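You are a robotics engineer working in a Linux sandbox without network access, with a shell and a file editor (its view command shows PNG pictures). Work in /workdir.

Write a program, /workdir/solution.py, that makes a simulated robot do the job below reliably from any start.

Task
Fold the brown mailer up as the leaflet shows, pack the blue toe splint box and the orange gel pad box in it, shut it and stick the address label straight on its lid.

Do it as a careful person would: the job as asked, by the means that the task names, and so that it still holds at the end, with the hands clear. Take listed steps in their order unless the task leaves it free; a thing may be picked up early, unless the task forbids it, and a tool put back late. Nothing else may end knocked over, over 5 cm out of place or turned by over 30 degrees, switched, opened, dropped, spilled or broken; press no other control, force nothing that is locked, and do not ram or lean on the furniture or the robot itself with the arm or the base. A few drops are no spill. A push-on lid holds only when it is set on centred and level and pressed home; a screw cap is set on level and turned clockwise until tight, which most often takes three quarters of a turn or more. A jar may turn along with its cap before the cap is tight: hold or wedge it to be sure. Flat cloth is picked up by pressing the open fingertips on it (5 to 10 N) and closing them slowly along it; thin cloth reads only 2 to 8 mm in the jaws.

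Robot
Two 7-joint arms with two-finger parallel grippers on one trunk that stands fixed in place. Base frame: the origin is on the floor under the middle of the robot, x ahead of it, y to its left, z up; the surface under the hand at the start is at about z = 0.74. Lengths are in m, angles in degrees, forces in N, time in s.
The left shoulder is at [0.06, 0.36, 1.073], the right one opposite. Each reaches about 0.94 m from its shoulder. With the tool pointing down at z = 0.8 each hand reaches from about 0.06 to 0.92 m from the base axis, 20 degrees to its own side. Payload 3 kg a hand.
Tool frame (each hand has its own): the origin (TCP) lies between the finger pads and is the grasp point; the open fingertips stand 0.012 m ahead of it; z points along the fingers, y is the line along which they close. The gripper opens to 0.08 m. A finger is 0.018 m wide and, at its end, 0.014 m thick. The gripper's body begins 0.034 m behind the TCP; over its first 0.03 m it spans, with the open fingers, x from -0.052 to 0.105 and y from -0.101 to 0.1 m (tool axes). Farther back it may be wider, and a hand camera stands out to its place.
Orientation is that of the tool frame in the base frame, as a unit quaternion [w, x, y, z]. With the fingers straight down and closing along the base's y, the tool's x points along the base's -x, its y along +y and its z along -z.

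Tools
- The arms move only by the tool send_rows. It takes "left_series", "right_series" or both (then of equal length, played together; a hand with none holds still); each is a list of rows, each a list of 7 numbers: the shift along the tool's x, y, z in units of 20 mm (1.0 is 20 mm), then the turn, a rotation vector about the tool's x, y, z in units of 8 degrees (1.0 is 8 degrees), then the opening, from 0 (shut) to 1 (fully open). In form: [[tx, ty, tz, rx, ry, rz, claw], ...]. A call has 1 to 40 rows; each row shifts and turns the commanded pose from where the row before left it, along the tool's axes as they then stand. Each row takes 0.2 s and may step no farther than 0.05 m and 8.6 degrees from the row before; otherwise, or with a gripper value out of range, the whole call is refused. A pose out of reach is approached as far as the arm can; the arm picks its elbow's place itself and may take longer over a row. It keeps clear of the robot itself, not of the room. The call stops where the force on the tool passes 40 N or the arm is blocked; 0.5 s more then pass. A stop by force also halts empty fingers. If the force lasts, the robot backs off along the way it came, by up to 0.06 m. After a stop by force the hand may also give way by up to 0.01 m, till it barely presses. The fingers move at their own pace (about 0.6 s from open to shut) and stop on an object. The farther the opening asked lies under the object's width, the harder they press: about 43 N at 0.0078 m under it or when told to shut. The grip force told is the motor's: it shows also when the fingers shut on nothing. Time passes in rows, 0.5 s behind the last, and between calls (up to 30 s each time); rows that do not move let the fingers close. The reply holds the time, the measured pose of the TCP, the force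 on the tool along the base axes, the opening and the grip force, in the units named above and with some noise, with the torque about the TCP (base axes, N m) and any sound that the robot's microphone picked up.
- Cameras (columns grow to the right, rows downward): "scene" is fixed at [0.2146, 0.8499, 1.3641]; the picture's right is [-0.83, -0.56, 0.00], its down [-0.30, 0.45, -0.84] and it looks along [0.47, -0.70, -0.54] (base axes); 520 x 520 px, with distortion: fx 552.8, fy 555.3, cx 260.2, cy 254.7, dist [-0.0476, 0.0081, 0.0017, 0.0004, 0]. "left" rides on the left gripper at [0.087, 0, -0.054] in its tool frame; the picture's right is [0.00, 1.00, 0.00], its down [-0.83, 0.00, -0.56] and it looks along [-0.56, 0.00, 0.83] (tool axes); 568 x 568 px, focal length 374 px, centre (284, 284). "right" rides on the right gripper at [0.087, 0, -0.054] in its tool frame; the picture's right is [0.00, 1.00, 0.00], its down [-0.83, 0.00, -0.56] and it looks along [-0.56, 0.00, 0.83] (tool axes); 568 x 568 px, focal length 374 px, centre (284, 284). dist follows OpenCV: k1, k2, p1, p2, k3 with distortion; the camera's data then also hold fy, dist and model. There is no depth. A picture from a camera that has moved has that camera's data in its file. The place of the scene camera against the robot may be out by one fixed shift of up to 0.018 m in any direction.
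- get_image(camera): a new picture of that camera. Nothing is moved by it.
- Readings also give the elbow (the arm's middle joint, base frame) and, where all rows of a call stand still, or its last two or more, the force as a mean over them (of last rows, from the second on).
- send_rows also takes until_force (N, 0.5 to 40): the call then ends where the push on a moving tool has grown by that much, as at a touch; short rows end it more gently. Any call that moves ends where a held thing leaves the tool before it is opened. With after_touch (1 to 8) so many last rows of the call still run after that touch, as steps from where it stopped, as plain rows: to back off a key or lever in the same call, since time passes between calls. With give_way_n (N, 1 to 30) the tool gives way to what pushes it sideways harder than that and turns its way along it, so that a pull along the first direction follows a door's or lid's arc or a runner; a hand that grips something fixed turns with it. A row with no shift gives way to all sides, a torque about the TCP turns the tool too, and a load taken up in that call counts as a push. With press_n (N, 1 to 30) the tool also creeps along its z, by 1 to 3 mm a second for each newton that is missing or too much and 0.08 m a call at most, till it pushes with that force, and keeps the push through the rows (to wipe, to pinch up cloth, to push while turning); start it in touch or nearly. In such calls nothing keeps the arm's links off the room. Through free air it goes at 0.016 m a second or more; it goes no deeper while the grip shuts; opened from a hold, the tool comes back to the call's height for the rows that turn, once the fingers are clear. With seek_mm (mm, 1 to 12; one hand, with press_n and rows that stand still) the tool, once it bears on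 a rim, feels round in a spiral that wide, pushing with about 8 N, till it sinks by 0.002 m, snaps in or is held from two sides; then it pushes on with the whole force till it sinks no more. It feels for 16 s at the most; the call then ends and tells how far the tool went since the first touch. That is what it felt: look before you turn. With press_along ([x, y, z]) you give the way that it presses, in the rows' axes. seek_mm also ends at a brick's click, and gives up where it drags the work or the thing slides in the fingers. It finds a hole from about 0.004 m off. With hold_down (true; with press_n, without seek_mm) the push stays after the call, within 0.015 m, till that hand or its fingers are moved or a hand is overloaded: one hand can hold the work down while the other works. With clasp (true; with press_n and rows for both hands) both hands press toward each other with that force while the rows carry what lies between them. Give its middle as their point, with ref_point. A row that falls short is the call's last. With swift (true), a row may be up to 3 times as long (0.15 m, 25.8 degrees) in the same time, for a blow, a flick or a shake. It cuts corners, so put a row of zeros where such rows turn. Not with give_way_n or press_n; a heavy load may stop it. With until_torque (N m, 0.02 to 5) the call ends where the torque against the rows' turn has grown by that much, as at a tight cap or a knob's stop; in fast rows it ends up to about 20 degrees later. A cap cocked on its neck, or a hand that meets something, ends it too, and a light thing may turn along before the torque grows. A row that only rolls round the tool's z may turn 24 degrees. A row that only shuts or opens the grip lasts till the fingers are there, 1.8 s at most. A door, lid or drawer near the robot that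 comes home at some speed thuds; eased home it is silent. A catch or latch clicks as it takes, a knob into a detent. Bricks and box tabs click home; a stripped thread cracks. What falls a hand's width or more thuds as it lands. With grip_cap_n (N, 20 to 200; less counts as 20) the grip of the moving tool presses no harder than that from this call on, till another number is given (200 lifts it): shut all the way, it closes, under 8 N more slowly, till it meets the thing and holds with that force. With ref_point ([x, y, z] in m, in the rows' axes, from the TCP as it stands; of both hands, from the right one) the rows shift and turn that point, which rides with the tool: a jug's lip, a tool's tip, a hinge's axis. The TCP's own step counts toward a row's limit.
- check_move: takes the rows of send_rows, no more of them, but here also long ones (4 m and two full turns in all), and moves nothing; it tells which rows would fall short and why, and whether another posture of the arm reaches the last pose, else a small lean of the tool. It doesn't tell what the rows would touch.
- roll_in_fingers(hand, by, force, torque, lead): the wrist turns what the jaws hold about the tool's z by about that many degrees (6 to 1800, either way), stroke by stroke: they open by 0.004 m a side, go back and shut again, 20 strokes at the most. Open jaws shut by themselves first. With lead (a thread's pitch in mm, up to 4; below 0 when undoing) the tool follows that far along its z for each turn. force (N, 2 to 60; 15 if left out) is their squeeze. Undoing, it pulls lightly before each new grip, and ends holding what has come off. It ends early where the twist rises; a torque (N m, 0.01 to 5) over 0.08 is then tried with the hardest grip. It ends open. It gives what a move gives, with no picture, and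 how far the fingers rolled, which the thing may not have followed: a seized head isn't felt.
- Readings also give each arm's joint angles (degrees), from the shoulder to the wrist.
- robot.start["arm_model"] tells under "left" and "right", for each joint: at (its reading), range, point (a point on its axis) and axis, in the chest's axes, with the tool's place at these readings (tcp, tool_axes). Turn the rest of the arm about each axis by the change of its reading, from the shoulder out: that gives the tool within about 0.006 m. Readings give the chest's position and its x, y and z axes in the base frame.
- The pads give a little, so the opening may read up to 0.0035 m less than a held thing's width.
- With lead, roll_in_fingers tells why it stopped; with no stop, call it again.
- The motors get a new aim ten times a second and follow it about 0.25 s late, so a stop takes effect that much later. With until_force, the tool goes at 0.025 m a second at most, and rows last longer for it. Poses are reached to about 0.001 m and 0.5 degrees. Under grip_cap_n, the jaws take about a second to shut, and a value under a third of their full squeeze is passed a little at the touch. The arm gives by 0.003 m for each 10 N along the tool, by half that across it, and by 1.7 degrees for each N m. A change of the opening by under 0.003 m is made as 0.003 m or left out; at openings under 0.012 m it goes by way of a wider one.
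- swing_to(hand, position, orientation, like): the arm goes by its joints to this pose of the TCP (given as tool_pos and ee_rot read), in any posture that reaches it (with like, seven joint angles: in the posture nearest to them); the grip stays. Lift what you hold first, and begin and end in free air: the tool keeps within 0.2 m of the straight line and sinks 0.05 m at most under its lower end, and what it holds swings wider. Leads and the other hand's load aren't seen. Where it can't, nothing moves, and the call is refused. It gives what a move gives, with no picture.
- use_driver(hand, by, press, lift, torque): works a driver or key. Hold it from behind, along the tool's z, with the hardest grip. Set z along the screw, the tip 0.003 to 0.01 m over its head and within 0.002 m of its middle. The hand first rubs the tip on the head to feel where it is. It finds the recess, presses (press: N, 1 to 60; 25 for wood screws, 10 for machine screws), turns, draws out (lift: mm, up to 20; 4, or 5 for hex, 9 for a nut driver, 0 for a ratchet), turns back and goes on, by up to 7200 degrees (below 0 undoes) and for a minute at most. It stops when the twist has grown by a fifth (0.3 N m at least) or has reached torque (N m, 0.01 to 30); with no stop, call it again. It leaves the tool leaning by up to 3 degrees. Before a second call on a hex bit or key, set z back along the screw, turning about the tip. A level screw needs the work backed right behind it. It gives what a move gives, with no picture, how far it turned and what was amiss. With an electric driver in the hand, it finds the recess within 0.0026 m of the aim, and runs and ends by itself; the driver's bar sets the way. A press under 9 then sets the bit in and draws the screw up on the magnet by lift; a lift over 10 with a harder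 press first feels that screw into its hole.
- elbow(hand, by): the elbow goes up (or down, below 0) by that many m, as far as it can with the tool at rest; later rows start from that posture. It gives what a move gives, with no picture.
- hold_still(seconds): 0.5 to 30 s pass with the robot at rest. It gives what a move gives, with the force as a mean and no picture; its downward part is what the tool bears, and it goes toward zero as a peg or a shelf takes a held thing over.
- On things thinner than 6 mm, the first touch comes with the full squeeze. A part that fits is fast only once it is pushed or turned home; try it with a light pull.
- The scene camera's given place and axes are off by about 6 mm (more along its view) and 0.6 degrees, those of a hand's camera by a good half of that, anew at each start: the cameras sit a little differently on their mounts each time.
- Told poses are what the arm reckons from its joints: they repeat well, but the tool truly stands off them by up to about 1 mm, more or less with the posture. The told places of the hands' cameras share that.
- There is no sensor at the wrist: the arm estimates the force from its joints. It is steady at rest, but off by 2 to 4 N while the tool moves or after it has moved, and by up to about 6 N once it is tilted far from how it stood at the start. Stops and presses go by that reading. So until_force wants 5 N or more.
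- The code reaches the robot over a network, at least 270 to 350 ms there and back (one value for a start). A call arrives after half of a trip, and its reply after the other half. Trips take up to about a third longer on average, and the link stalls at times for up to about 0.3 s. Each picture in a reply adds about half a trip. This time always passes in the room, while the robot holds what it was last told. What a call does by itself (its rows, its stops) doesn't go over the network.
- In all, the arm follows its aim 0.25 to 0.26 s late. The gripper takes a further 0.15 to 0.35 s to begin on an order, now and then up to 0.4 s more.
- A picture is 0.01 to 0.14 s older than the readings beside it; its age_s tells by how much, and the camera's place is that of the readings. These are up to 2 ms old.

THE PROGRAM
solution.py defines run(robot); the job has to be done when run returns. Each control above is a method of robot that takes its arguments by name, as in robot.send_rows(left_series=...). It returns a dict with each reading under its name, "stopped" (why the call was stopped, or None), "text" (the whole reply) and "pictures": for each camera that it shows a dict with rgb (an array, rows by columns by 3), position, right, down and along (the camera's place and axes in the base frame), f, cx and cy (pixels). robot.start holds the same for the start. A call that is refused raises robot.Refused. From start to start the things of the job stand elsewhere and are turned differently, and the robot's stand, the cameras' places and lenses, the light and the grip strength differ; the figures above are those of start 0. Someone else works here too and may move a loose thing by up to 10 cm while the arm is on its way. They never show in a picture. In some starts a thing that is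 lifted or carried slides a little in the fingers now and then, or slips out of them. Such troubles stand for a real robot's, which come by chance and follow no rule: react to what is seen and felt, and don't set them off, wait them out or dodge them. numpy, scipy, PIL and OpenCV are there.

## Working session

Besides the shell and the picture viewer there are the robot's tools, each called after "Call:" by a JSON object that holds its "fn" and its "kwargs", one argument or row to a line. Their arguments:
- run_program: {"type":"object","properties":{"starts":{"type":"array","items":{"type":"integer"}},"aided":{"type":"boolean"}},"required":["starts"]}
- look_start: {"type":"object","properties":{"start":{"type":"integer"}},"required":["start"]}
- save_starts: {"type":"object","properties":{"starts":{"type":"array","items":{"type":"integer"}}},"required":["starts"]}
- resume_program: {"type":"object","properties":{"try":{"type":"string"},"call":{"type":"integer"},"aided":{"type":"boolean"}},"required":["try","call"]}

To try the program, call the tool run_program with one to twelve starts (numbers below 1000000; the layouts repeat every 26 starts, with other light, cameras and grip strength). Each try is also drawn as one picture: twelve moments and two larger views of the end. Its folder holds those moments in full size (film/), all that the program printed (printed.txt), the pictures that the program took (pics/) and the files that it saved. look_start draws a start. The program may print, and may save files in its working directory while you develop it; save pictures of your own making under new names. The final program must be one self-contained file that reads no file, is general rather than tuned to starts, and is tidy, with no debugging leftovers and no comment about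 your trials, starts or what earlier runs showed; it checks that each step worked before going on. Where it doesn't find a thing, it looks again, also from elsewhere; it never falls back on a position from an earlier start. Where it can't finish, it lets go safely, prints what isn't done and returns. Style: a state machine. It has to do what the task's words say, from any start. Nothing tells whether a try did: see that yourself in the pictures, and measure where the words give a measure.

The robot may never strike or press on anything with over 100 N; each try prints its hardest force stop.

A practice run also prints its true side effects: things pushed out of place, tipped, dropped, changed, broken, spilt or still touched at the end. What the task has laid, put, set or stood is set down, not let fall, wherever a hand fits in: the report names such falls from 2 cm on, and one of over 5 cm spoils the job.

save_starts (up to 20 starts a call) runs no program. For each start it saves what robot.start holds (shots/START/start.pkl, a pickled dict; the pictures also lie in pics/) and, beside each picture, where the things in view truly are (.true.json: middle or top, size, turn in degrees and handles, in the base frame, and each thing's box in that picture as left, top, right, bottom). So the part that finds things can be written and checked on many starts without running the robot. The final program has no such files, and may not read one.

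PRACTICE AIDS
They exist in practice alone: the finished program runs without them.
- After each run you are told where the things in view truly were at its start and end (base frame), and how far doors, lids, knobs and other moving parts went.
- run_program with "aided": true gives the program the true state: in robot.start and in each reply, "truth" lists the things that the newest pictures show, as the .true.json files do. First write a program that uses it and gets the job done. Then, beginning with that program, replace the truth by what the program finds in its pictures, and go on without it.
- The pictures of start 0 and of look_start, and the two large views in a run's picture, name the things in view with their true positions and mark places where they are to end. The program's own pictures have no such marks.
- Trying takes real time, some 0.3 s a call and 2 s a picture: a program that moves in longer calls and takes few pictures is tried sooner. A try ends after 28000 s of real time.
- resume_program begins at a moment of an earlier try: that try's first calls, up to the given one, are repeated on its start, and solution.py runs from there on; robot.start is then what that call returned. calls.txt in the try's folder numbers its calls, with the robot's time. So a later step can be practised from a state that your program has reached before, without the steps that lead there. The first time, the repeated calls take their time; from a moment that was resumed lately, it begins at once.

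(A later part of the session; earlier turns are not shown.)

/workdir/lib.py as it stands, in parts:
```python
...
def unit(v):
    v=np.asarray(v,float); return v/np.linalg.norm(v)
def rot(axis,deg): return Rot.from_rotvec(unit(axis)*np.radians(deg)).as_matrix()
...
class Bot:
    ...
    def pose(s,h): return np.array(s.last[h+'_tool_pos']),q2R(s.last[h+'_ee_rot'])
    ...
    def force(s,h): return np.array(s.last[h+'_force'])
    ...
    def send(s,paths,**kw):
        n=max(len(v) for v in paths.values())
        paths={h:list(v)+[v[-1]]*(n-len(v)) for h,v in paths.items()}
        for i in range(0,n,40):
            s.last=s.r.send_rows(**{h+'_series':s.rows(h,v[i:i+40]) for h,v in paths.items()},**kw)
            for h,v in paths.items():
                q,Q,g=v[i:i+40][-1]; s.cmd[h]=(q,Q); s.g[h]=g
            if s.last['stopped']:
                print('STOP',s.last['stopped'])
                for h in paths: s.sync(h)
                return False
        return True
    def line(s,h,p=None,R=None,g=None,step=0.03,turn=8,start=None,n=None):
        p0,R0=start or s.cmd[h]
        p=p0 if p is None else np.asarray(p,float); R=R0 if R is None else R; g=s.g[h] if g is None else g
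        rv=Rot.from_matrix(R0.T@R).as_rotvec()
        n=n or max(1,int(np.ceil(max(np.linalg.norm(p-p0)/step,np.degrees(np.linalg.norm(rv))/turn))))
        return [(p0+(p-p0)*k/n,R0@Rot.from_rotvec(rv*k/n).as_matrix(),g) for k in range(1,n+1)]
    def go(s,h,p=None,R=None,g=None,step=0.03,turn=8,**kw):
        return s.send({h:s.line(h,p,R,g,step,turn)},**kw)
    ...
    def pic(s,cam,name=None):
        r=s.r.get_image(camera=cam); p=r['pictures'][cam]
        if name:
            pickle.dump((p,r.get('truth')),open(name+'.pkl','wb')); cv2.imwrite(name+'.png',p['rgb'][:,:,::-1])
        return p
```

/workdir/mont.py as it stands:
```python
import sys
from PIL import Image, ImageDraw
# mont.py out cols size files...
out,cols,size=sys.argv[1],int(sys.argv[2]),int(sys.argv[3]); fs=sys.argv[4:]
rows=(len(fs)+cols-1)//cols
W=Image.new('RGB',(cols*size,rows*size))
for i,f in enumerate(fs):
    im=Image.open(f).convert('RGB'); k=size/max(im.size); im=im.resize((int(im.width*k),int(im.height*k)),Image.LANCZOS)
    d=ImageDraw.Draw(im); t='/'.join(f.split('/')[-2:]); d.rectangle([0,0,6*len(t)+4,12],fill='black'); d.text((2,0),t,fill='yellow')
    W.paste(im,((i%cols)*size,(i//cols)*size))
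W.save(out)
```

View /workdir/tmp/a.png

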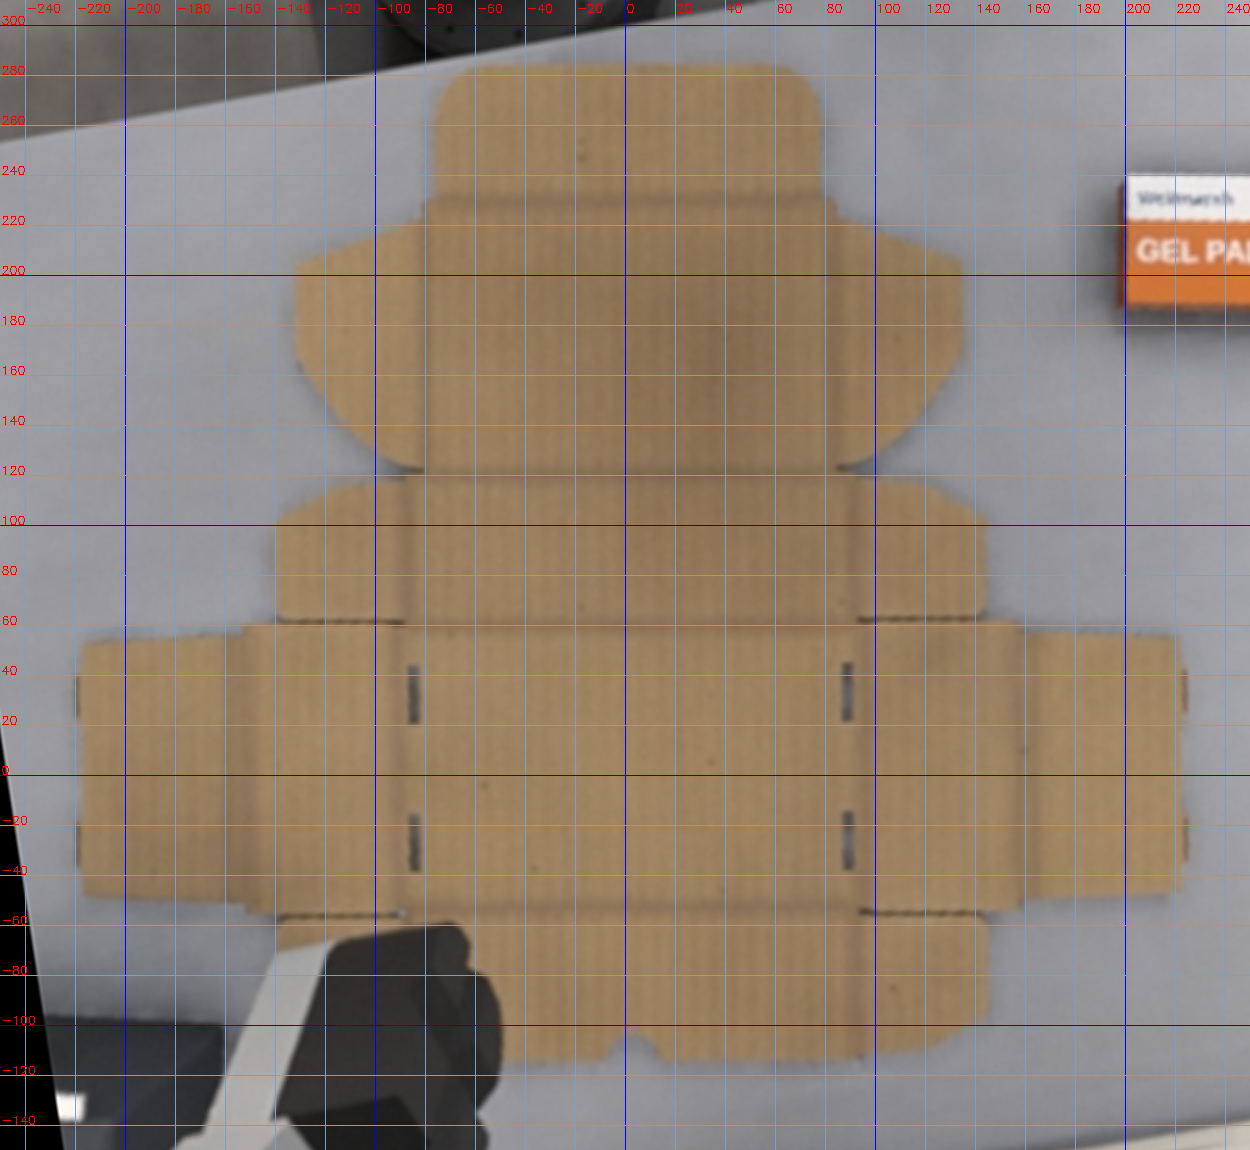

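View /workdir/tmp/b.png

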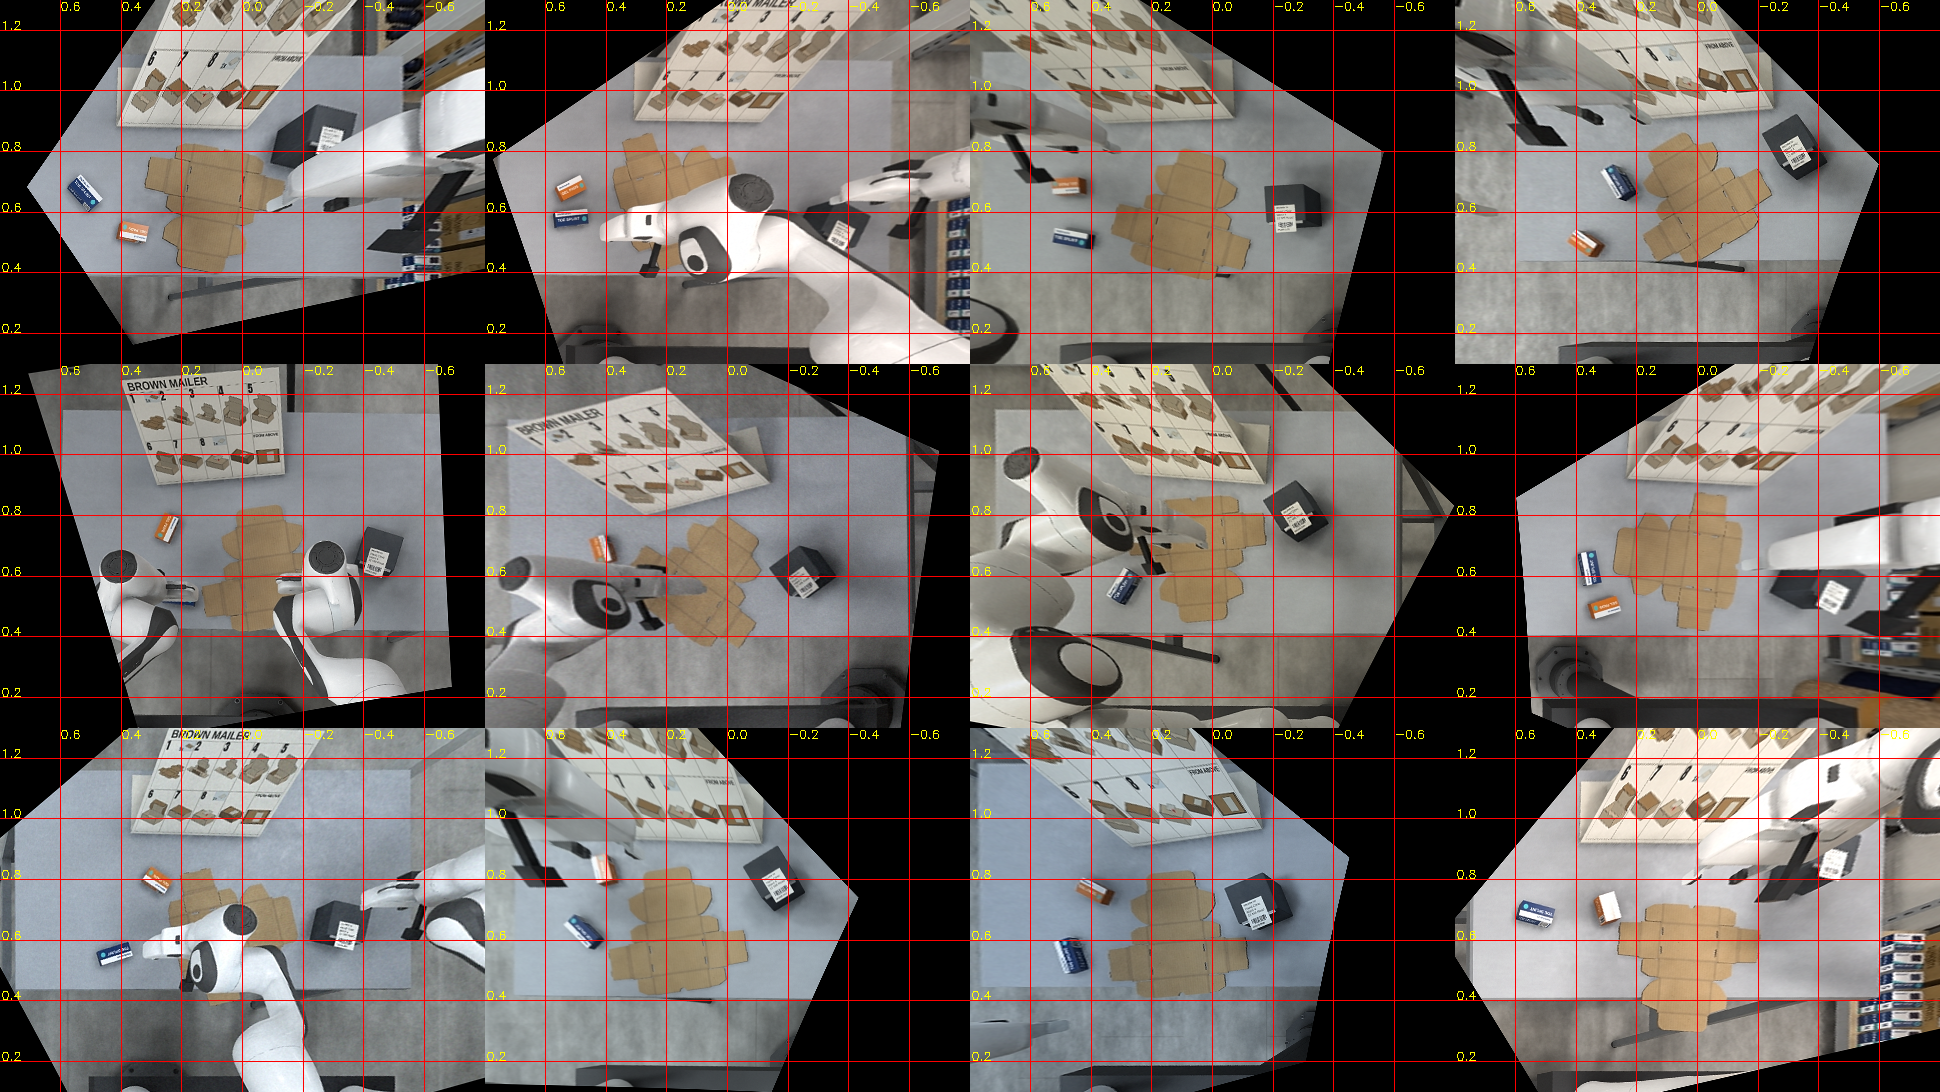

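```bash
cd /workdir; cat >> lib.py <<'E'

def frame(x,z):
    z=unit(z); x=np.asarray(x,float); x=unit(x-z*(x@z)); return np.array([x,np.cross(z,x),z]).T
class Mailer:
    def __init__(s,c,yaw): s.c=np.array([c[0],c[1],0.74]); s.yaw=yaw; s.R=rot([0,0,1],yaw)
    def P(s,u,v,w): return s.c+s.R@np.array([u,v,w])/1000
    def D(s,u,v,w): return s.R@np.array([u,v,w],float)
    def inv(s,p): return s.R.T@(p-s.c)*1000
    def tip(s,tip,x,z):
        R=frame(s.D(*x),s.D(*z)); return s.P(*tip)-R[:,2]*0.012,R
def tr(r,name):
    for t in r['truth']:
        if t['name']==name: return t
SH={'left':'L','right':'R','front':'f','back':'b','inner':'in','outer':'out','wall':'W','top':'top','ear':'E','lid':'lid','wing':'wing','tuck':'tuck','flap':''}
def angs(r):
    o=[]
    for t in sorted(r.get('truth',[]),key=lambda t:t['name']):
        if 'now' in t: o.append(''.join(SH.get(w,w) for w in t['name'].split()[2:])+'=%g'%t['now'])
        elif t['name']=='brown mailer': o.append('M%s y%g t%g'%(t['centre'],t['yaw'],t['tilt']))
    return ' '.join(o)
E
cat > solution.py <<'E'
import sys,os; sys.path.insert(0,'/workdir')
from lib import *
def run(robot):
    b=Bot(robot); M=Mailer([0.572,-0.092],-81)
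    def st(h,tag):
        p,R=b.pose(h); print(tag,h,b.last['time'],'tip',np.round(M.inv(p+R[:,2]*0.012),1),'cmd',np.round(M.inv(b.cmd[h][0]+b.cmd[h][1][:,2]*0.012),1),'F',np.round(M.R.T@b.force(h),1),angs(b.last))
    b.send({'right':b.line('right',*M.tip((30,0,100),(1,0,0),(0,0,-1)),0),'left':b.line('left',*M.tip((-245,0,100),(-1,0,0),(0,0,-1)),0)})
    b.send({'right':b.line('right',*M.tip((30,0,10),(1,0,0),(0,0,-1)),0),'left':b.line('left',*M.tip((-245,0,10),(-1,0,0),(0,0,-1)),0)})
    st('right','a');st('left','a')
    b.go('right',*M.tip((30,0,-5),(1,0,0),(0,0,-1)),step=0.001,until_force=8); st('right','touch'); print(b.last['text'])
    b.go('right',*M.tip((30,0,-1),(1,0,0),(0,0,-1))); st('right','press')
    for i in range(2): b.go('right'); st('right','still')
    b.go('left',*M.tip((-245,0,-5),(-1,0,0),(0,0,-1)),step=0.001,until_force=6); st('left','touch')
    b.go('left',*M.tip((-245,0,0.7),(-1,0,0),(0,0,-1))); st('left','up')
    b.pic('left','p0'); b.pic('right','p1')
    for u in (-235,-233,-232,-231,-230,-229,-228):
        b.go('left',*M.tip((u,0,0.7),(-1,0,0),(0,0,-1))); st('left','in')
    for u,w in ((-228,3),(-227.5,6),(-227,10),(-225,20),(-220,30),(-210,40),(-195,45)):
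        b.go('left',*M.tip((u,0,w),(-1,0,0),(0,0,-1)),step=0.003); st('left','lift')
    b.pic('left','p2'); b.pic('right','p3'); st('left','end'); st('right','end')
E
```

```text
(no output)
```

Call:
{"fn": "run_program", "kwargs": {
  "starts": [4],
  "aided": true
}}

```text
start 4: the program ran to its end; ended at 41 s after 26 calls; force stops 7, the hardest at 79 N; side effects: parcel is still touched; picture: runs/003_start4/film.png
truly, at the start (base frame, m): brown mailer middle [0.572, -0.092, 0.741], turned -81.0 degrees; blue toe splint box middle [0.551, 0.206, 0.749], turned -96.0 degrees; brown mailer inside top [0.576, -0.091, 0.743], turned -81.0 degrees; orange gel pad box middle [0.777, 0.248, 0.748], turned 157.0 degrees; address label middle [0.65, -0.421, 0.815], turned -107.0 degrees; brown mailer right front ear middle [0.506, -0.218, 0.741], turned to -0.0 degrees (shut 90.0, open 0.0); brown mailer left inner wall middle [0.543, 0.097, 0.741], turned to 0.0 degrees (shut 90.0, open 0.0); brown mailer right outer wall middle [0.592, -0.214, 0.741], turned to -0.0 degrees (shut 90.0, open 0.0); brown mailer right wall top middle [0.597, -0.248, 0.741], turned to 0.0 degrees (shut 90.0, open 0.0); brown mailer right inner wall middle [0.602, -0.281, 0.741], turned to 0.0 degrees (shut 90.0, open 0.0); brown mailer left wall top middle [0.548, 0.064, 0.741], turned to 0.0 degrees (shut 90.0, open 0.0); brown mailer front wall middle [0.487, -0.105, 0.741], turned to 0.0 degrees (shut 90.0, open 0.0); brown mailer left outer wall middle [0.553, 0.031, 0.741], turned to -0.0 degrees (shut 90.0, open 0.0); brown mailer left front ear middle [0.47, 0.009, 0.741], turned to -0.0 degrees (shut 90.0, open 0.0); brown mailer right back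 ear middle [0.675, -0.192, 0.741], turned to 0.0 degrees (shut 90.0, open 0.0); brown mailer left back ear middle [0.639, 0.035, 0.741], turned to 0.0 degrees (shut 90.0, open 0.0)
truly, at the end (base frame, m): brown mailer middle [0.574, -0.091, 0.741], turned -81.0 degrees; blue toe splint box middle [0.542, 0.19, 0.749], turned -98.0 degrees; brown mailer inside top [0.578, -0.09, 0.743], turned -81.0 degrees; orange gel pad box middle [0.777, 0.248, 0.748], turned 157.0 degrees; address label middle [0.65, -0.421, 0.815], turned -107.0 degrees; brown mailer left inner wall middle [0.544, 0.098, 0.742], turned to -0.0 degrees (shut 90.0, open 0.0); brown mailer left wall top middle [0.55, 0.065, 0.742], turned to -0.0 degrees (shut 90.0, open 0.0); brown mailer left outer wall middle [0.555, 0.032, 0.742], turned to 0.0 degrees (shut 90.0, open 0.0); brown mailer front wall middle [0.489, -0.104, 0.742], turned to 0.0 degrees (shut 90.0, open 0.0); brown mailer right outer wall middle [0.594, -0.213, 0.742], turned to 0.0 degrees (shut 90.0, open 0.0); brown mailer back wall middle [0.66, -0.077, 0.741], turned to -0.0 degrees (shut 90.0, open 0.0); brown mailer right back ear middle [0.677, -0.191, 0.742], turned to 0.0 degrees (shut 90.0, open 0.0); brown mailer left front ear middle [0.472, 0.009, 0.742], turned to 0.0 degrees (shut 90.0, open 0.0); brown mailer right wall top middle [0.599, -0.247, 0.742], turned to -0.0 degrees (shut 90.0, open 0.0); brown mailer left back ear middle [0.641, 0.036, 0.742], turned to 0.0 degrees (shut 90.0, open 0.0); brown mailer right inner wall middle [0.604, -0.28, 0.742], turned to -0.0 degrees (shut 90.0, open 0.0)
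truly, parts that move: brown mailer right front ear turns from 90 (shut) to 0 (open) degrees: -0 at the start, -0 to -0 on the way, 0 at the end; brown mailer left inner wall turns from 90 (shut) to 0 (open) degrees: 0 at the start, 0 to 0 on the way, -0 at the end; brown mailer right outer wall turns from 90 (shut) to 0 (open) degrees: -0 at the start, -0 to -0 on the way, 0 at the end; brown mailer right wall top turns from 90 (shut) to 0 (open) degrees: 0 at the start, 0 to 0 on the way, -0 at the end; brown mailer right inner wall turns from 90 (shut) to 0 (open) degrees: 0 at the start, 0 to 0 on the way, -0 at the end; brown mailer left wall top turns from 90 (shut) to 0 (open) degrees: 0 at the start, 0 to 0 on the way, -0 at the end; brown mailer front wall turns from 90 (shut) to 0 (open) degrees: 0 at the start, 0 to 0 on the way, 0 at the end; brown mailer left outer wall turns from 90 (shut) to 0 (open) degrees: -0 at the start, -0 to -0 on the way, 0 at the end
RbE=0 Rlidwing=0 RoutW=0
STOP stopped in row 1 (left hand): the force on the tool passed its limit at 44 N (the readings are from after the stop); the commanded pose is now the measured one
in left 24.5 tip [-227.5    7.4   18.4] cmd [-227.5    7.4   18.4] F [-0.4  0.2  6.7] M[0.574, -0.091, 0.742] y-81 t0 bW=-0 fW=0 LbE=0 LfE=0 LinW=-0 LoutW=0 LWtop=-0 lid=0 RbE=0 Rlidwing=0 RoutW=0
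STOP stopped in row 1 (left hand): the force on the tool passed its limit at 44 N (the readings are from after the stop); the commanded pose is now the measured one
in left 25.8 tip [-225.6    7.9   18.3] cmd [-225.6    7.9   18.3] F [-0.5  1.8  6.5] M[0.574, -0.091, 0.741] y-81 t0 bW=-0 fW=0 LbE=0 LfE=0 LinW=-0 LoutW=0 LWtop=-0 lid=0 RbE=0 Rlidwing=0 RoutW=0
lift left 27.8 tip [-224.9    7.8   17.6] cmd [-228.   -0.    3.] F [ 0.9  9.9 31.7] M[0.574, -0.091, 0.742] y-81 t0 bW=-0 fW=0 LbE=0 LfE=0 LinW=-0 LoutW=0 LWtop=-0 lid=0 RbE=0 Rlidwing=0 RoutW=0
lift left 29.1 tip [-224.8    7.7   17.7] cmd [-227.5    0.     6. ] F [ 1.2 11.5 26.6] M[0.574, -0.091, 0.742] y-81 t0 bW=-0 fW=0 LbE=0 LfE=0 LinW=-0 LoutW=0 LWtop=-0 lid=0 RbE=0 Rlidwing=0 RoutW=0
lift left 30.4 tip [-225.3    5.1   17.9] cmd [-227.    0.   10.] F [-0.9  8.3 19.9] M[0.574, -0.091, 0.742] y-81 t0 bW=-0 fW=0 LbE=0 LfE=0 LinW=-0 LoutW=0 LWtop=-0 lid=0 RbE=0 Rlidwing=0 RoutW=0
lift left 32.9 tip [-225.5   -0.    19.6] cmd [-225.    0.   20.] F [-0.9  0.5 -1.1] M[0.574, -0.091, 0.742] y-81 t0 bW=-0 fW=0 LbE=0 LfE=0 LinW=-0 LoutW=0 LWtop=-0 lid=0 RbE=0 Rlidwing=0 RoutW=0
lift left 35.3 tip [-220.2   -0.2   29.8] cmd [-220.    0.   30.] F [-0.8  0.9 -0.4] M[0.574, -0.091, 0.742] y-81 t0 bW=-0 fW=0 LbE=0 LfE=0 LinW=-0 LoutW=0 LWtop=-0 lid=0 RbE=0 Rlidwing=0 RoutW=0
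lift left 37.2 tip [-210.5   -0.6   39. ] cmd [-210.    0.   40.] F [-0.9  0.6 -0.5] M[0.574, -0.091, 0.742] y-81 t0 bW=-0 fW=0 LbE=0 LfE=0 LinW=-0 LoutW=0 LWtop=-0 lid=0 RbE=0 Rlidwing=0 RoutW=0
lift left 39.3 tip [-195.4   -0.2   44.1] cmd [-195.   -0.   45.] F [-1.1  1.8 -1.7] M[0.574, -0.091, 0.741] y-81 t0 bW=-0 fW=0 LbE=0 LfE=0 LinW=-0 LoutW=0 LWtop=-0 lid=0 RbE=0 Rlidwing=0 RoutW=0
end left 39.3 tip [-195.4   -0.2   44.1] cmd [-195.   -0.   45.] F [-1.1  1.8 -1.7] M[0.574, -0.091, 0.741] y-81 t0 bW=-0 fW=0 LbE=0 LfE=0 LinW=-0 LoutW=0 LWtop=-0 lid=0 RbE=0 Rlidwing=0 RoutW=0
end right 39.3 tip [29.6  0.3  3.4] cmd [30. -0. -1.] F [0.2 0.5 0. ] M[0.574, -0.091, 0.741] y-81 t0 bW=-0 fW=0 LbE=0 LfE=0 LinW=-0 LoutW=0 LWtop=-0 lid=0 RbE=0 Rlidwing=0 RoutW=0
```

```bash
cd /workdir; R=$(ls -d runs/* | tail -1); cat $R/printed.txt | cut -c1-260; cd $R; python3 ../../mont.py ../../tmp/a.png 3 520 p0.png p1.png p2.png p3.png film/11*
```

```text
STOP stopped in row 3 (left hand): the force on the tool passed its limit at 79 N (the readings are from after the stop); the commanded pose is now the measured one
a right 5.1 tip [29.9  0.5 17.5] cmd [29.9  0.5 17.5] F [-0.1  0.1  0.3] M[0.572, -0.092, 0.741] y-81 t0 bW=-0 fW=0 LbE=0 LfE=-0 LinW=0 LoutW=-0 LWtop=0 RbE=0 RfE=-0 RoutW=-0 RWtop=0
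a left 5.1 tip [-244.9    0.4   18.3] cmd [-244.9    0.4   18.3] F [ 0.2  1.9 -0.1] M[0.572, -0.092, 0.741] y-81 t0 bW=-0 fW=0 LbE=0 LfE=-0 LinW=0 LoutW=-0 LWtop=0 RbE=0 RfE=-0 RoutW=-0 RWtop=0
STOP stopped in row 20 (right hand): the force on the tool changed by as much as was asked; the commanded pose now lies on the row's line, as far along as the tool got
touch right 9.8 tip [30.5 -0.   3.4] cmd [30.5 -0.   3.4] F [0.3 0.2 0.9] M[0.573, -0.092, 0.741] y-81 t0 bW=-0 fW=0 LbE=0 LfE=0 LinW=-0 LoutW=0 LWtop=-0 RbE=0 RfE=0 RoutW=0 RWtop=-0
time: 9.8
left_tool_pos: [0.5338, 0.1496, 0.7703]
left_ee_rot: [-0.002, 0.651, 0.759, 0.0]
left_force: [1.4, 0.2, 0.8]
left_moment: [-0.13, 0.27, 0.04]
left_opening: 0.0
left_grasp_force: 0.0
left_joint angles: [16.8, 28.8, 6.0, 131.5, -8.8, 20.3, -50.9]
left_elbow: [0.2721, 0.2869, 1.3101]
right_tool_pos: [0.5767, -0.1221, 0.7554]
right_ee_rot: [-0.001, 0.76, -0.65, 0.001]
right_force: [0.3, -0.3, 0.9]
right_moment: [0.07, 0.14, 0.16]
right_opening: 0.0
right_grasp_force: 23.7
right_joint angles: [13.7, 36.4, 9.8, 120.4, -14.4, 24.2, -64.1]
right_elbow: [0.3019, -0.2872, 1.279]
right joints allow a turn about the tool's z of: [230.0, -170.0]
chest position: [-0.0001, 0.0001, 1.0731]
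chest axes: [[1.0, 0.0, 0.0], [0.0, 1.0, 0.0], [0.0, 0.0, 1.0]]
stops so far: 1, the hardest at 79 N
stopped in row 20 (right hand): the force on the tool changed by as much as was asked; the commanded pose now lies on the row's line, as far along as the tool got
press right 10.9 tip [29.6  0.3  3.3] cmd [30. -0. -1.] F [ 2.3 -2.2  9.4] M[0.573, -0.091, 0.741] y-81 t0 bW=-0 fW=0 LbE=0 LfE=0 LinW=-0 LoutW=0 LWtop=-0 RbE=0 RfE=0 RoutW=0 RWtop=-0
still right 12.0 tip [29.6  0.3  3.3] cmd [30. -0. -1.] F [ 2.3 -2.3  9.3] M[0.573, -0.091, 0.741] y-81 t0 bW=-0 fW=0 LbE=0 LfE=0 LinW=-0 LoutW=0 LWtop=-0 RbE=0 RfE=0 RoutW=0 RWtop=-0
still right 13.1 tip [29.6  0.3  3.3] cmd [30. -0. -1.] F [ 2.2 -2.2  9.3] M[0.573, -0.091, 0.741] y-81 t0 bW=-0 fW=0 LbE=0 LfE=0 LinW=-0 LoutW=0 LWtop=-0 RbE=0 RfE=0 RoutW=0 RWtop=-0
STOP stopped in row 4 (left hand): the force on the tool changed by as much as was asked; the commanded pose now lies on the row's line, as far along as the tool got
touch left 14.9 tip [-244.6    0.    18.3] cmd [-244.6    0.    18.3] F [-0.2  2.2  0.7] M[0.573, -0.091, 0.742] y-81 t0 bW=-0 fW=0 LbE=0 LfE=0 LinW=-0 LoutW=0 LWtop=-0 RbE=0 RfE=0 RoutW=0 RWtop=-0
STOP stopped in row 1 (left hand): the force on the tool passed its limit at 46 N (the readings are from after the stop); the commanded pose is now the measured one
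up left 16.2 tip [-244.2    2.    18.1] cmd [-244.2    2.    18.1] F [0.1 0.2 4.7] M[0.573, -0.091, 0.742] y-81 t0 bW=-0 fW=0 LbE=0 LfE=0 LinW=-0 LoutW=0 LWtop=-0 RbE=0 RfE=0 RoutW=0 RWtop=-0
in left 18.4 tip [-231.2    5.5   17.8] cmd [-235.    -0.     0.7] F [-1.3  3.  37.5] M[0.573, -0.091, 0.742] y-81 t0 bW=-0 fW=0 LbE=0 LfE=0 LinW=-0 LoutW=0 LWtop=-0 lid=0 RbE=0 Rlidwing=0 RoutW=0
in left 19.4 tip [-230.8    5.4   17.8] cmd [-233.     0.     0.7] F [-4.2  3.  38.8] M[0.573, -0.091, 0.742] y-81 t0 bW=-0 fW=0 LbE=0 LfE=0 LinW=-0 LoutW=0 LWtop=-0 lid=0 RbE=0 Rlidwing=0 RoutW=0
STOP stopped in row 1 (left hand): the force on the tool passed its limit at 41 N (the readings are from after the stop); the commanded pose is now the measured one
in left 20.6 tip [-230.8    5.3   18.3] cmd [-230.8    5.3   18.3] F [-0.3 -0.1  5.5] M[0.573, -0.091, 0.741] y-81 t0 bW=-0 fW=0 LbE=0 LfE=0 LinW=-0 LoutW=0 LWtop=-0 lid=0 RbE=0 Rlidwing=0 RoutW=0
STOP stopped in row 1 (left hand): the force on the tool passed its limit at 47 N (the readings are from after the stop); the commanded pose is now the measured one
in left 21.9 tip [-229.4    6.6   18.2] cmd [-229.4    6.6   18.2] F [-1.3  0.6  5.9] M[0.573, -0.091, 0.742] y-81 t0 bW=-0 fW=0 LbE=0 LfE=0 LinW=-0 LoutW=0 LWtop=-0 lid=0 RbE=0 Rlidwing=0 RoutW=0
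STOP stopped in row 1 (left hand): the force on the tool passed its limit at 44 N (the readings are from after the stop); the commanded pose is now the measured one
in left 23.2 tip [-228.3    6.2   18.2] cmd [-228.3    6.2   18.2] F [-0.2  0.9  4.2] M[0.574, -0.091, 0.742] y-81 t0 bW=-0 fW=0 LbE=0 LfE=0 LinW=-0 LoutW=0 LWtop=-0 lid=0 RbE=0 Rlidwing=0 RoutW=0
STOP stopped in row 1 (left hand): the force on the tool passed its limit at 44 N (the readings are from after the stop); the commanded pose is now the measured one
in left 24.5 tip [-227.5    7.4   18.4] cmd [-227.5    7.4   18.4] F [-0.4  0.2  6.7] M[0.574, -0.091, 0.742] y-81 t0 bW=-0 fW=0 LbE=0 LfE=0 LinW=-0 LoutW=0 LWtop=-0 lid=0 RbE=0 Rlidwing=0 RoutW=0
STOP stopped in row 1 (left hand): the force on the tool passed its limit at 44 N (the readings are from after the stop); the commanded pose is now the measured one
in left 25.8 tip [-225.6    7.9   18.3] cmd [-225.6    7.9   18.3] F [-0.5  1.8  6.5] M[0.574, -0.091, 0.741] y-81 t0 bW=-0 fW=0 LbE=0 LfE=0 LinW=-0 LoutW=0 LWtop=-0 lid=0 RbE=0 Rlidwing=0 RoutW=0
lift left 27.8 tip [-224.9    7.8   17.6] cmd [-228.   -0.    3.] F [ 0.9  9.9 31.7] M[0.574, -0.091, 0.742] y-81 t0 bW=-0 fW=0 LbE=0 LfE=0 LinW=-0 LoutW=0 LWtop=-0 lid=0 RbE=0 Rlidwing=0 RoutW=0
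lift left 29.1 tip [-224.8    7.7   17.7] cmd [-227.5    0.     6. ] F [ 1.2 11.5 26.6] M[0.574, -0.091, 0.742] y-81 t0 bW=-0 fW=0 LbE=0 LfE=0 LinW=-0 LoutW=0 LWtop=-0 lid=0 RbE=0 Rlidwing=0 RoutW=0
lift left 30.4 tip [-225.3    5.1   17.9] cmd [-227.    0.   10.] F [-0.9  8.3 19.9] M[0.574, -0.091, 0.742] y-81 t0 bW=-0 fW=0 LbE=0 LfE=0 LinW=-0 LoutW=0 LWtop=-0 lid=0 RbE=0 Rlidwing=0 RoutW=0
lift left 32.9 tip [-225.5   -0.    19.6] cmd [-225.    0.   20.] F [-0.9  0.5 -1.1] M[0.574, -0.091, 0.742] y-81 t0 bW=-0 fW=0 LbE=0 LfE=0 LinW=-0 LoutW=0 LWtop=-0 lid=0 RbE=0 Rlidwing=0 RoutW=0
lift left 35.3 tip [-220.2   -0.2   29.8] cmd [-220.    0.   30.] F [-0.8  0.9 -0.4] M[0.574, -0.091, 0.742] y-81 t0 bW=-0 fW=0 LbE=0 LfE=0 LinW=-0 LoutW=0 LWtop=-0 lid=0 RbE=0 Rlidwing=0 RoutW=0
lift left 37.2 tip [-210.5   -0.6   39. ] cmd [-210.    0.   40.] F [-0.9  0.6 -0.5] M[0.574, -0.091, 0.742] y-81 t0 bW=-0 fW=0 LbE=0 LfE=0 LinW=-0 LoutW=0 LWtop=-0 lid=0 RbE=0 Rlidwing=0 RoutW=0
lift left 39.3 tip [-195.4   -0.2   44.1] cmd [-195.   -0.   45.] F [-1.1  1.8 -1.7] M[0.574, -0.091, 0.741] y-81 t0 bW=-0 fW=0 LbE=0 LfE=0 LinW=-0 LoutW=0 LWtop=-0 lid=0 RbE=0 Rlidwing=0 RoutW=0
end left 39.3 tip [-195.4   -0.2   44.1] cmd [-195.   -0.   45.] F [-1.1  1.8 -1.7] M[0.574, -0.091, 0.741] y-81 t0 bW=-0 fW=0 LbE=0 LfE=0 LinW=-0 LoutW=0 LWtop=-0 lid=0 RbE=0 Rlidwing=0 RoutW=0
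end right 39.3 tip [29.6  0.3  3.4] cmd [30. -0. -1.] F [0.2 0.5 0. ] M[0.574, -0.091, 0.741] y-81 t0 bW=-0 fW=0 LbE=0 LfE=0 LinW=-0 LoutW=0 LWtop=-0 lid=0 RbE=0 Rlidwing=0 RoutW=0
```

```bash
cd /workdir; python3 - <<'E'
s=open('lib.py').read()
s=s.replace("print('STOP',s.last['stopped'])","log('STOP',s.last['stopped'][:75])")
s=s.replace("HANDS=(","def log(*a):\n    with open('log.txt','a') as f: print(*a,file=f)\nHANDS=(",1)
s+='''
def state(b,M,h,tag,keys=None):
    p,R=b.pose(h); a=angs(b.last)
    if keys: a=' '.join(x for x in a.split() if any(x.startswith(k) for k in keys))
    log(tag,h[0],b.last['time'],np.round(M.inv(p+R[:,2]*0.012),1),'c',np.round(M.inv(b.cmd[h][0]+b.cmd[h][1][:,2]*0.012),1),'F',np.round(M.R.T@b.force(h),1),a)
'''
open('lib.py','w').write(s)
E
cat > last.sh <<'E'
#!/bin/bash
cd /workdir; R=$(ls -d runs/* | tail -1); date; echo $R; cat $R/log.txt | cut -c1-${W:-220}; cd $R
[ $# -gt 0 ] && python3 ../../mont.py ../../tmp/a.png ${C:-3} ${S:-480} $(for a in "$@"; do ls $a; done)
E
chmod +x last.sh
cat > solution.py <<'E'
import sys,os; sys.path.insert(0,'/workdir')
from lib import *
def run(robot):
    b=Bot(robot); M=Mailer([0.536,0.162],-81)
    K=['Rin','Rout','RW']
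    def st(h,tag,k=K): state(b,M,h,tag,k)
    L=lambda *t: M.tip(t,(-1,0,0),(0,0,-1)); R=lambda *t: M.tip(t,(1,0,0),(0,0,-1))
    b.send({'left':b.line('left',*L(-20,0,100),0),'right':b.line('right',*R(245,0,100),0)})
    b.send({'left':b.line('left',*L(-20,0,10),0,step=0.01),'right':b.line('right',*R(245,0,10),0,step=0.01)})
    b.go('left',*L(-20,0,-3),step=0.002); st('left','press')
    b.go('right',*R(245,0,-5),step=0.001,until_force=6); st('right','touch')
    b.go('right',*R(245,0,0.7)); st('right','up')
    b.pic('right','p0')
    for u in (235,233,232,231,230,229,228):
        b.go('right',*R(u,0,0.7)); st('right','in')
    for u,w in ((228,3),(227.5,6),(227,10),(225,20),(220,30),(210,40),(195,45)):
        b.go('right',*R(u,0,w),step=0.003); st('right','lift')
    b.pic('left','p2'); b.pic('right','p3'); st('left','end',None)
E
```

```text
(no output)
```

Call:
{"fn": "run_program", "kwargs": {
  "starts": [9],
  "aided": true
}}

```text
start 9: the program ran to its end; ended at 34 s after 22 calls; force stops 0; side effects: parcel is still touched; picture: runs/004_start9/film.png
truly, at the start (base frame, m): brown mailer middle [0.536, 0.162, 0.741], turned -81.0 degrees; blue toe splint box middle [0.604, 0.457, 0.749], turned 46.0 degrees; brown mailer inside top [0.54, 0.163, 0.743], turned -81.0 degrees; orange gel pad box middle [0.804, 0.395, 0.748], turned 15.0 degrees; address label middle [0.719, -0.194, 0.815], turned -58.0 degrees; brown mailer left inner wall middle [0.507, 0.351, 0.741], turned to 0.0 degrees (shut 90.0, open 0.0); brown mailer left wall top middle [0.512, 0.318, 0.741], turned to 0.0 degrees (shut 90.0, open 0.0); brown mailer left outer wall middle [0.517, 0.285, 0.741], turned to -0.0 degrees (shut 90.0, open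 0.0); brown mailer left back ear middle [0.603, 0.289, 0.741], turned to 0.0 degrees (shut 90.0, open 0.0); brown mailer left front ear middle [0.434, 0.263, 0.741], turned to -0.0 degrees (shut 90.0, open 0.0); brown mailer right inner wall middle [0.565, -0.027, 0.741], turned to 0.0 degrees (shut 90.0, open 0.0); brown mailer right wall top middle [0.56, 0.006, 0.741], turned to 0.0 degrees (shut 90.0, open 0.0); brown mailer right outer wall middle [0.555, 0.04, 0.741], turned to -0.0 degrees (shut 90.0, open 0.0); brown mailer right back ear middle [0.638, 0.062, 0.741], turned to 0.0 degrees (shut 90.0, open 0.0); brown mailer left lid wing middle [0.691, 0.292, 0.741], turned to 0.0 degrees (shut 90.0, open 0.0); label feeder middle [0.755, -0.172, 0.777], turned -58.0 degrees
truly, at the end (base frame, m): brown mailer middle [0.536, 0.164, 0.741], turned -81.0 degrees; brown mailer inside top [0.54, 0.164, 0.743], turned -81.0 degrees; address label middle [0.719, -0.194, 0.815], turned -58.0 degrees; brown mailer right inner wall middle [0.565, -0.025, 0.742], turned to -0.0 degrees (shut 90.0, open 0.0); brown mailer right wall top middle [0.56, 0.008, 0.742], turned to -0.0 degrees (shut 90.0, open 0.0); brown mailer front wall middle [0.451, 0.151, 0.742], turned to 0.0 degrees (shut 90.0, open 0.0); brown mailer right outer wall middle [0.555, 0.041, 0.742], turned to 0.5 degrees (shut 90.0, open 0.0); brown mailer back wall middle [0.623, 0.177, 0.741], turned to -0.0 degrees (shut 90.0, open 0.0); brown mailer left outer wall middle [0.518, 0.286, 0.742], turned to 0.0 degrees (shut 90.0, open 0.0); brown mailer right back ear middle [0.638, 0.063, 0.742], turned to 0.0 degrees (shut 90.0, open 0.0); brown mailer right front ear middle [0.469, 0.037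, 0.742], turned to 0.0 degrees (shut 90.0, open 0.0); brown mailer lid middle [0.707, 0.19, 0.742], turned to 0.0 degrees (shut 90.0, open 0.0); brown mailer right lid wing middle [0.723, 0.086, 0.742], turned to 0.0 degrees (shut 90.0, open 0.0); label feeder middle [0.755, -0.172, 0.777], turned -58.0 degrees; brown mailer tuck flap middle [0.788, 0.202, 0.742], turned to -0.0 degrees (shut 90.0, open 0.0); leaflet middle [1.0, 0.102, 0.873], turned -91.0 degrees
truly, parts that move: brown mailer left inner wall turns from 90 (shut) to 0 (open) degrees: 0 at the start, 0 to 0 on the way, 0 at the end; brown mailer left wall top turns from 90 (shut) to 0 (open) degrees: 0 at the start, 0 to 0 on the way, -0 at the end; brown mailer left outer wall turns from 90 (shut) to 0 (open) degrees: -0 at the start, -0 to -0 on the way, 0 at the end; brown mailer left back ear turns from 90 (shut) to 0 (open) degrees: 0 at the start, 0 to 0 on the way, 0 at the end; brown mailer left front ear turns from 90 (shut) to 0 (open) degrees: -0 at the start, -0 to -0 on the way, 0 at the end; brown mailer right inner wall turns from 90 (shut) to 0 (open) degrees: 0 at the start, 0 to 0 on the way, -0 at the end; brown mailer right wall top turns from 90 (shut) to 0 (open) degrees: 0 at the start, 0 to 0 on the way, -0 at the end; brown mailer right outer wall turns from 90 (shut) to 0 (open) degrees: -0 at the start, -0 to 0.5 on the way, 0.5 at the end
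```

```bash
cd /workdir; C=4 ./last.sh 'p?.png' 'film/11*'
```

```text
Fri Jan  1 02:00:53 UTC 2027
runs/004_start9
press l 8.3 [-20.9   0.3   3.2] c [-20.   0.  -3.] F [-4.6 -2.4 18. ] RinW=-0 RoutW=0 RWtop=-0
STOP stopped in row 15 (right hand): the force on the tool changed by as much as
touch r 12.2 [244.9  -0.1   0.3] c [244.9  -0.1   0.3] F [-0.2 -1.8  0.5] RinW=-0 RoutW=0 RWtop=-0
up r 13.3 [245.   -0.1   0.2] c [245.   -0.    0.7] F [-0.1 -2.   0.7] RinW=-0 RoutW=0 RWtop=-0
in r 14.9 [234.7  -0.5   0.1] c [235.    0.    0.7] F [-0.6 -1.7 -0.3] RinW=-0 RoutW=0 RWtop=-0
in r 16.0 [232.5  -0.4   0.3] c [233.   -0.    0.7] F [-0.6 -1.6 -0.2] RinW=-0 RoutW=0 RWtop=-0
in r 17.1 [232.6  -0.3   0.3] c [232.   -0.    0.7] F [-0.6 -1.5 -0.3] RinW=-0 RoutW=0 RWtop=-0
in r 18.2 [230.9  -0.4   0.2] c [231.   -0.    0.7] F [-0.6 -1.4  0. ] RinW=-0 RoutW=0 RWtop=-0
in r 19.2 [229.4  -0.3   0.3] c [230.    0.    0.7] F [-0.9 -1.1  0. ] RinW=-0 RoutW=0 RWtop=-0
in r 20.2 [229.4  -0.3   0.2] c [229.    0.    0.7] F [-0.9 -1.2 -0.1] RinW=-0 RoutW=0 RWtop=-0
in r 21.3 [228.3  -0.3   0.3] c [228.    0.    0.7] F [-0.2 -0.9 -0.1] RinW=-0 RoutW=0 RWtop=-0
lift r 22.3 [227.8  -0.4   2.6] c [228.   0.   3.] F [-1.  -0.8 -0.4] RinW=-0 RoutW=0.5 RWtop=-0
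lift r 23.8 [227.6  -0.4   5.4] c [227.5  -0.    6. ] F [-0.5 -1.1 -0.9] RinW=-0 RoutW=0.5 RWtop=-0
lift r 25.0 [227.2  -0.1   9.2] c [227.  -0.  10.] F [-0.5 -0.5 -1. ] RinW=-0 RoutW=0.5 RWtop=-0
lift r 26.6 [224.9  -0.2  19.5] c [225.  -0.  20.] F [-0.5 -0.4 -0.6] RinW=-0 RoutW=0.5 RWtop=-0
lift r 28.3 [219.3  -0.4  29.8] c [220.  -0.  30.] F [-0.8 -1.7 -0.1] RinW=-0 RoutW=0.5 RWtop=-0
lift r 30.2 [210.   -0.1  39.3] c [210.  -0.  40.] F [-0.4 -1.3  0.6] RinW=-0 RoutW=0.5 RWtop=-0
lift r 32.3 [194.8  -0.1  45.1] c [195.   0.  45.] F [-0.  -1.3  0.7] RinW=-0 RoutW=0.5 RWtop=-0
end l 32.3 [-20.8   0.3   3.4] c [-20.   0.  -3.] F [0.1 1.1 0.5] M[0.536, 0.164, 0.741] y-81 t0 bW=-0 fW=0 LbE=0 LfE=0 LoutW=0 LWtop=-0 RbE=0 RfE=0 RinW=-0 RoutW=0.5 RWtop=-0
```

View /workdir/tmp/a.png

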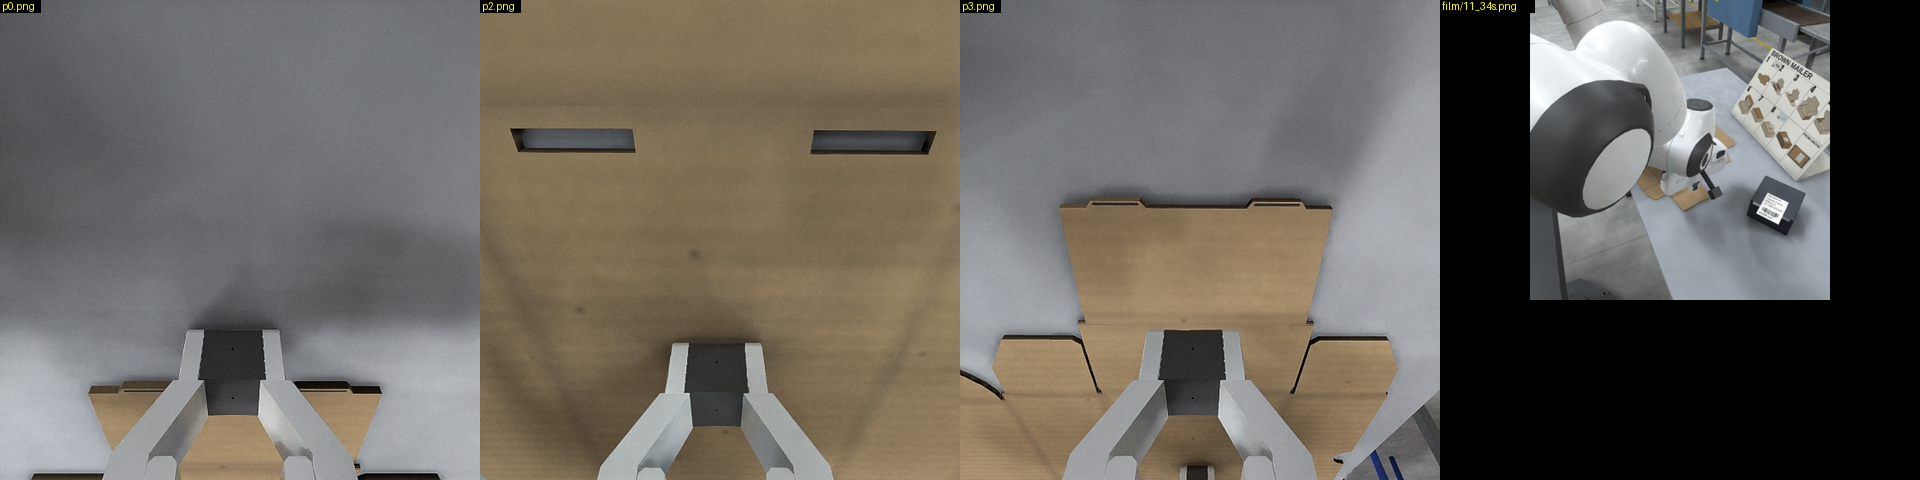

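```bash
cd /workdir; cat > solution.py <<'E'
import sys,os,time; sys.path.insert(0,'/workdir')
from lib import *
def run(robot):
    t0=time.time()
    b=Bot(robot); M=Mailer([0.536,0.162],-81)
    K=['Rin','Rout','RW']
    def st(h,tag,k=K): state(b,M,h,tag,k)
    L=lambda *t: M.tip(t,(-1,0,0),(0,0,-1)); R=lambda *t: M.tip(t,(1,0,0),(0,0,-1))
    b.send({'left':b.line('left',*L(-20,0,100),0),'right':b.line('right',*R(245,0,100),0)})
    b.send({'left':b.line('left',*L(-20,0,8),0,step=0.01),'right':b.line('right',*R(245,0,10),0,step=0.01)})
    b.send({'left':b.line('left',n=8)},press_n=20,hold_down=True); st('left','press'); log(b.last['text'][-200:])
    b.go('right',*R(245,0,0.7),step=0.002); st('right','up'); st('left','press')
    for u in (232,230,228,227):
        b.go('right',*R(u,0,0.7)); st('right','in')
    for u,w in ((227,3),(226.5,6),(226,10),(224,20),(220,30),(210,40),(195,45),(180,55),(160,60),(140,60),(120,65)):
        b.go('right',*R(u,0,w),step=0.003); st('right','lift')
        if w in (10,45): b.pic('right','p%d'%w)
    st('left','end',None); log(time.time()-t0)
    b.go('right',*R(220,0,100),step=0.01); st('right','off')
    for i in range(3):
        b.last=robot.hold_still(seconds=5); st('right','wait'); log(time.time()-t0)
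    b.pic('right','p99')
E
```

```text
(no output)
```

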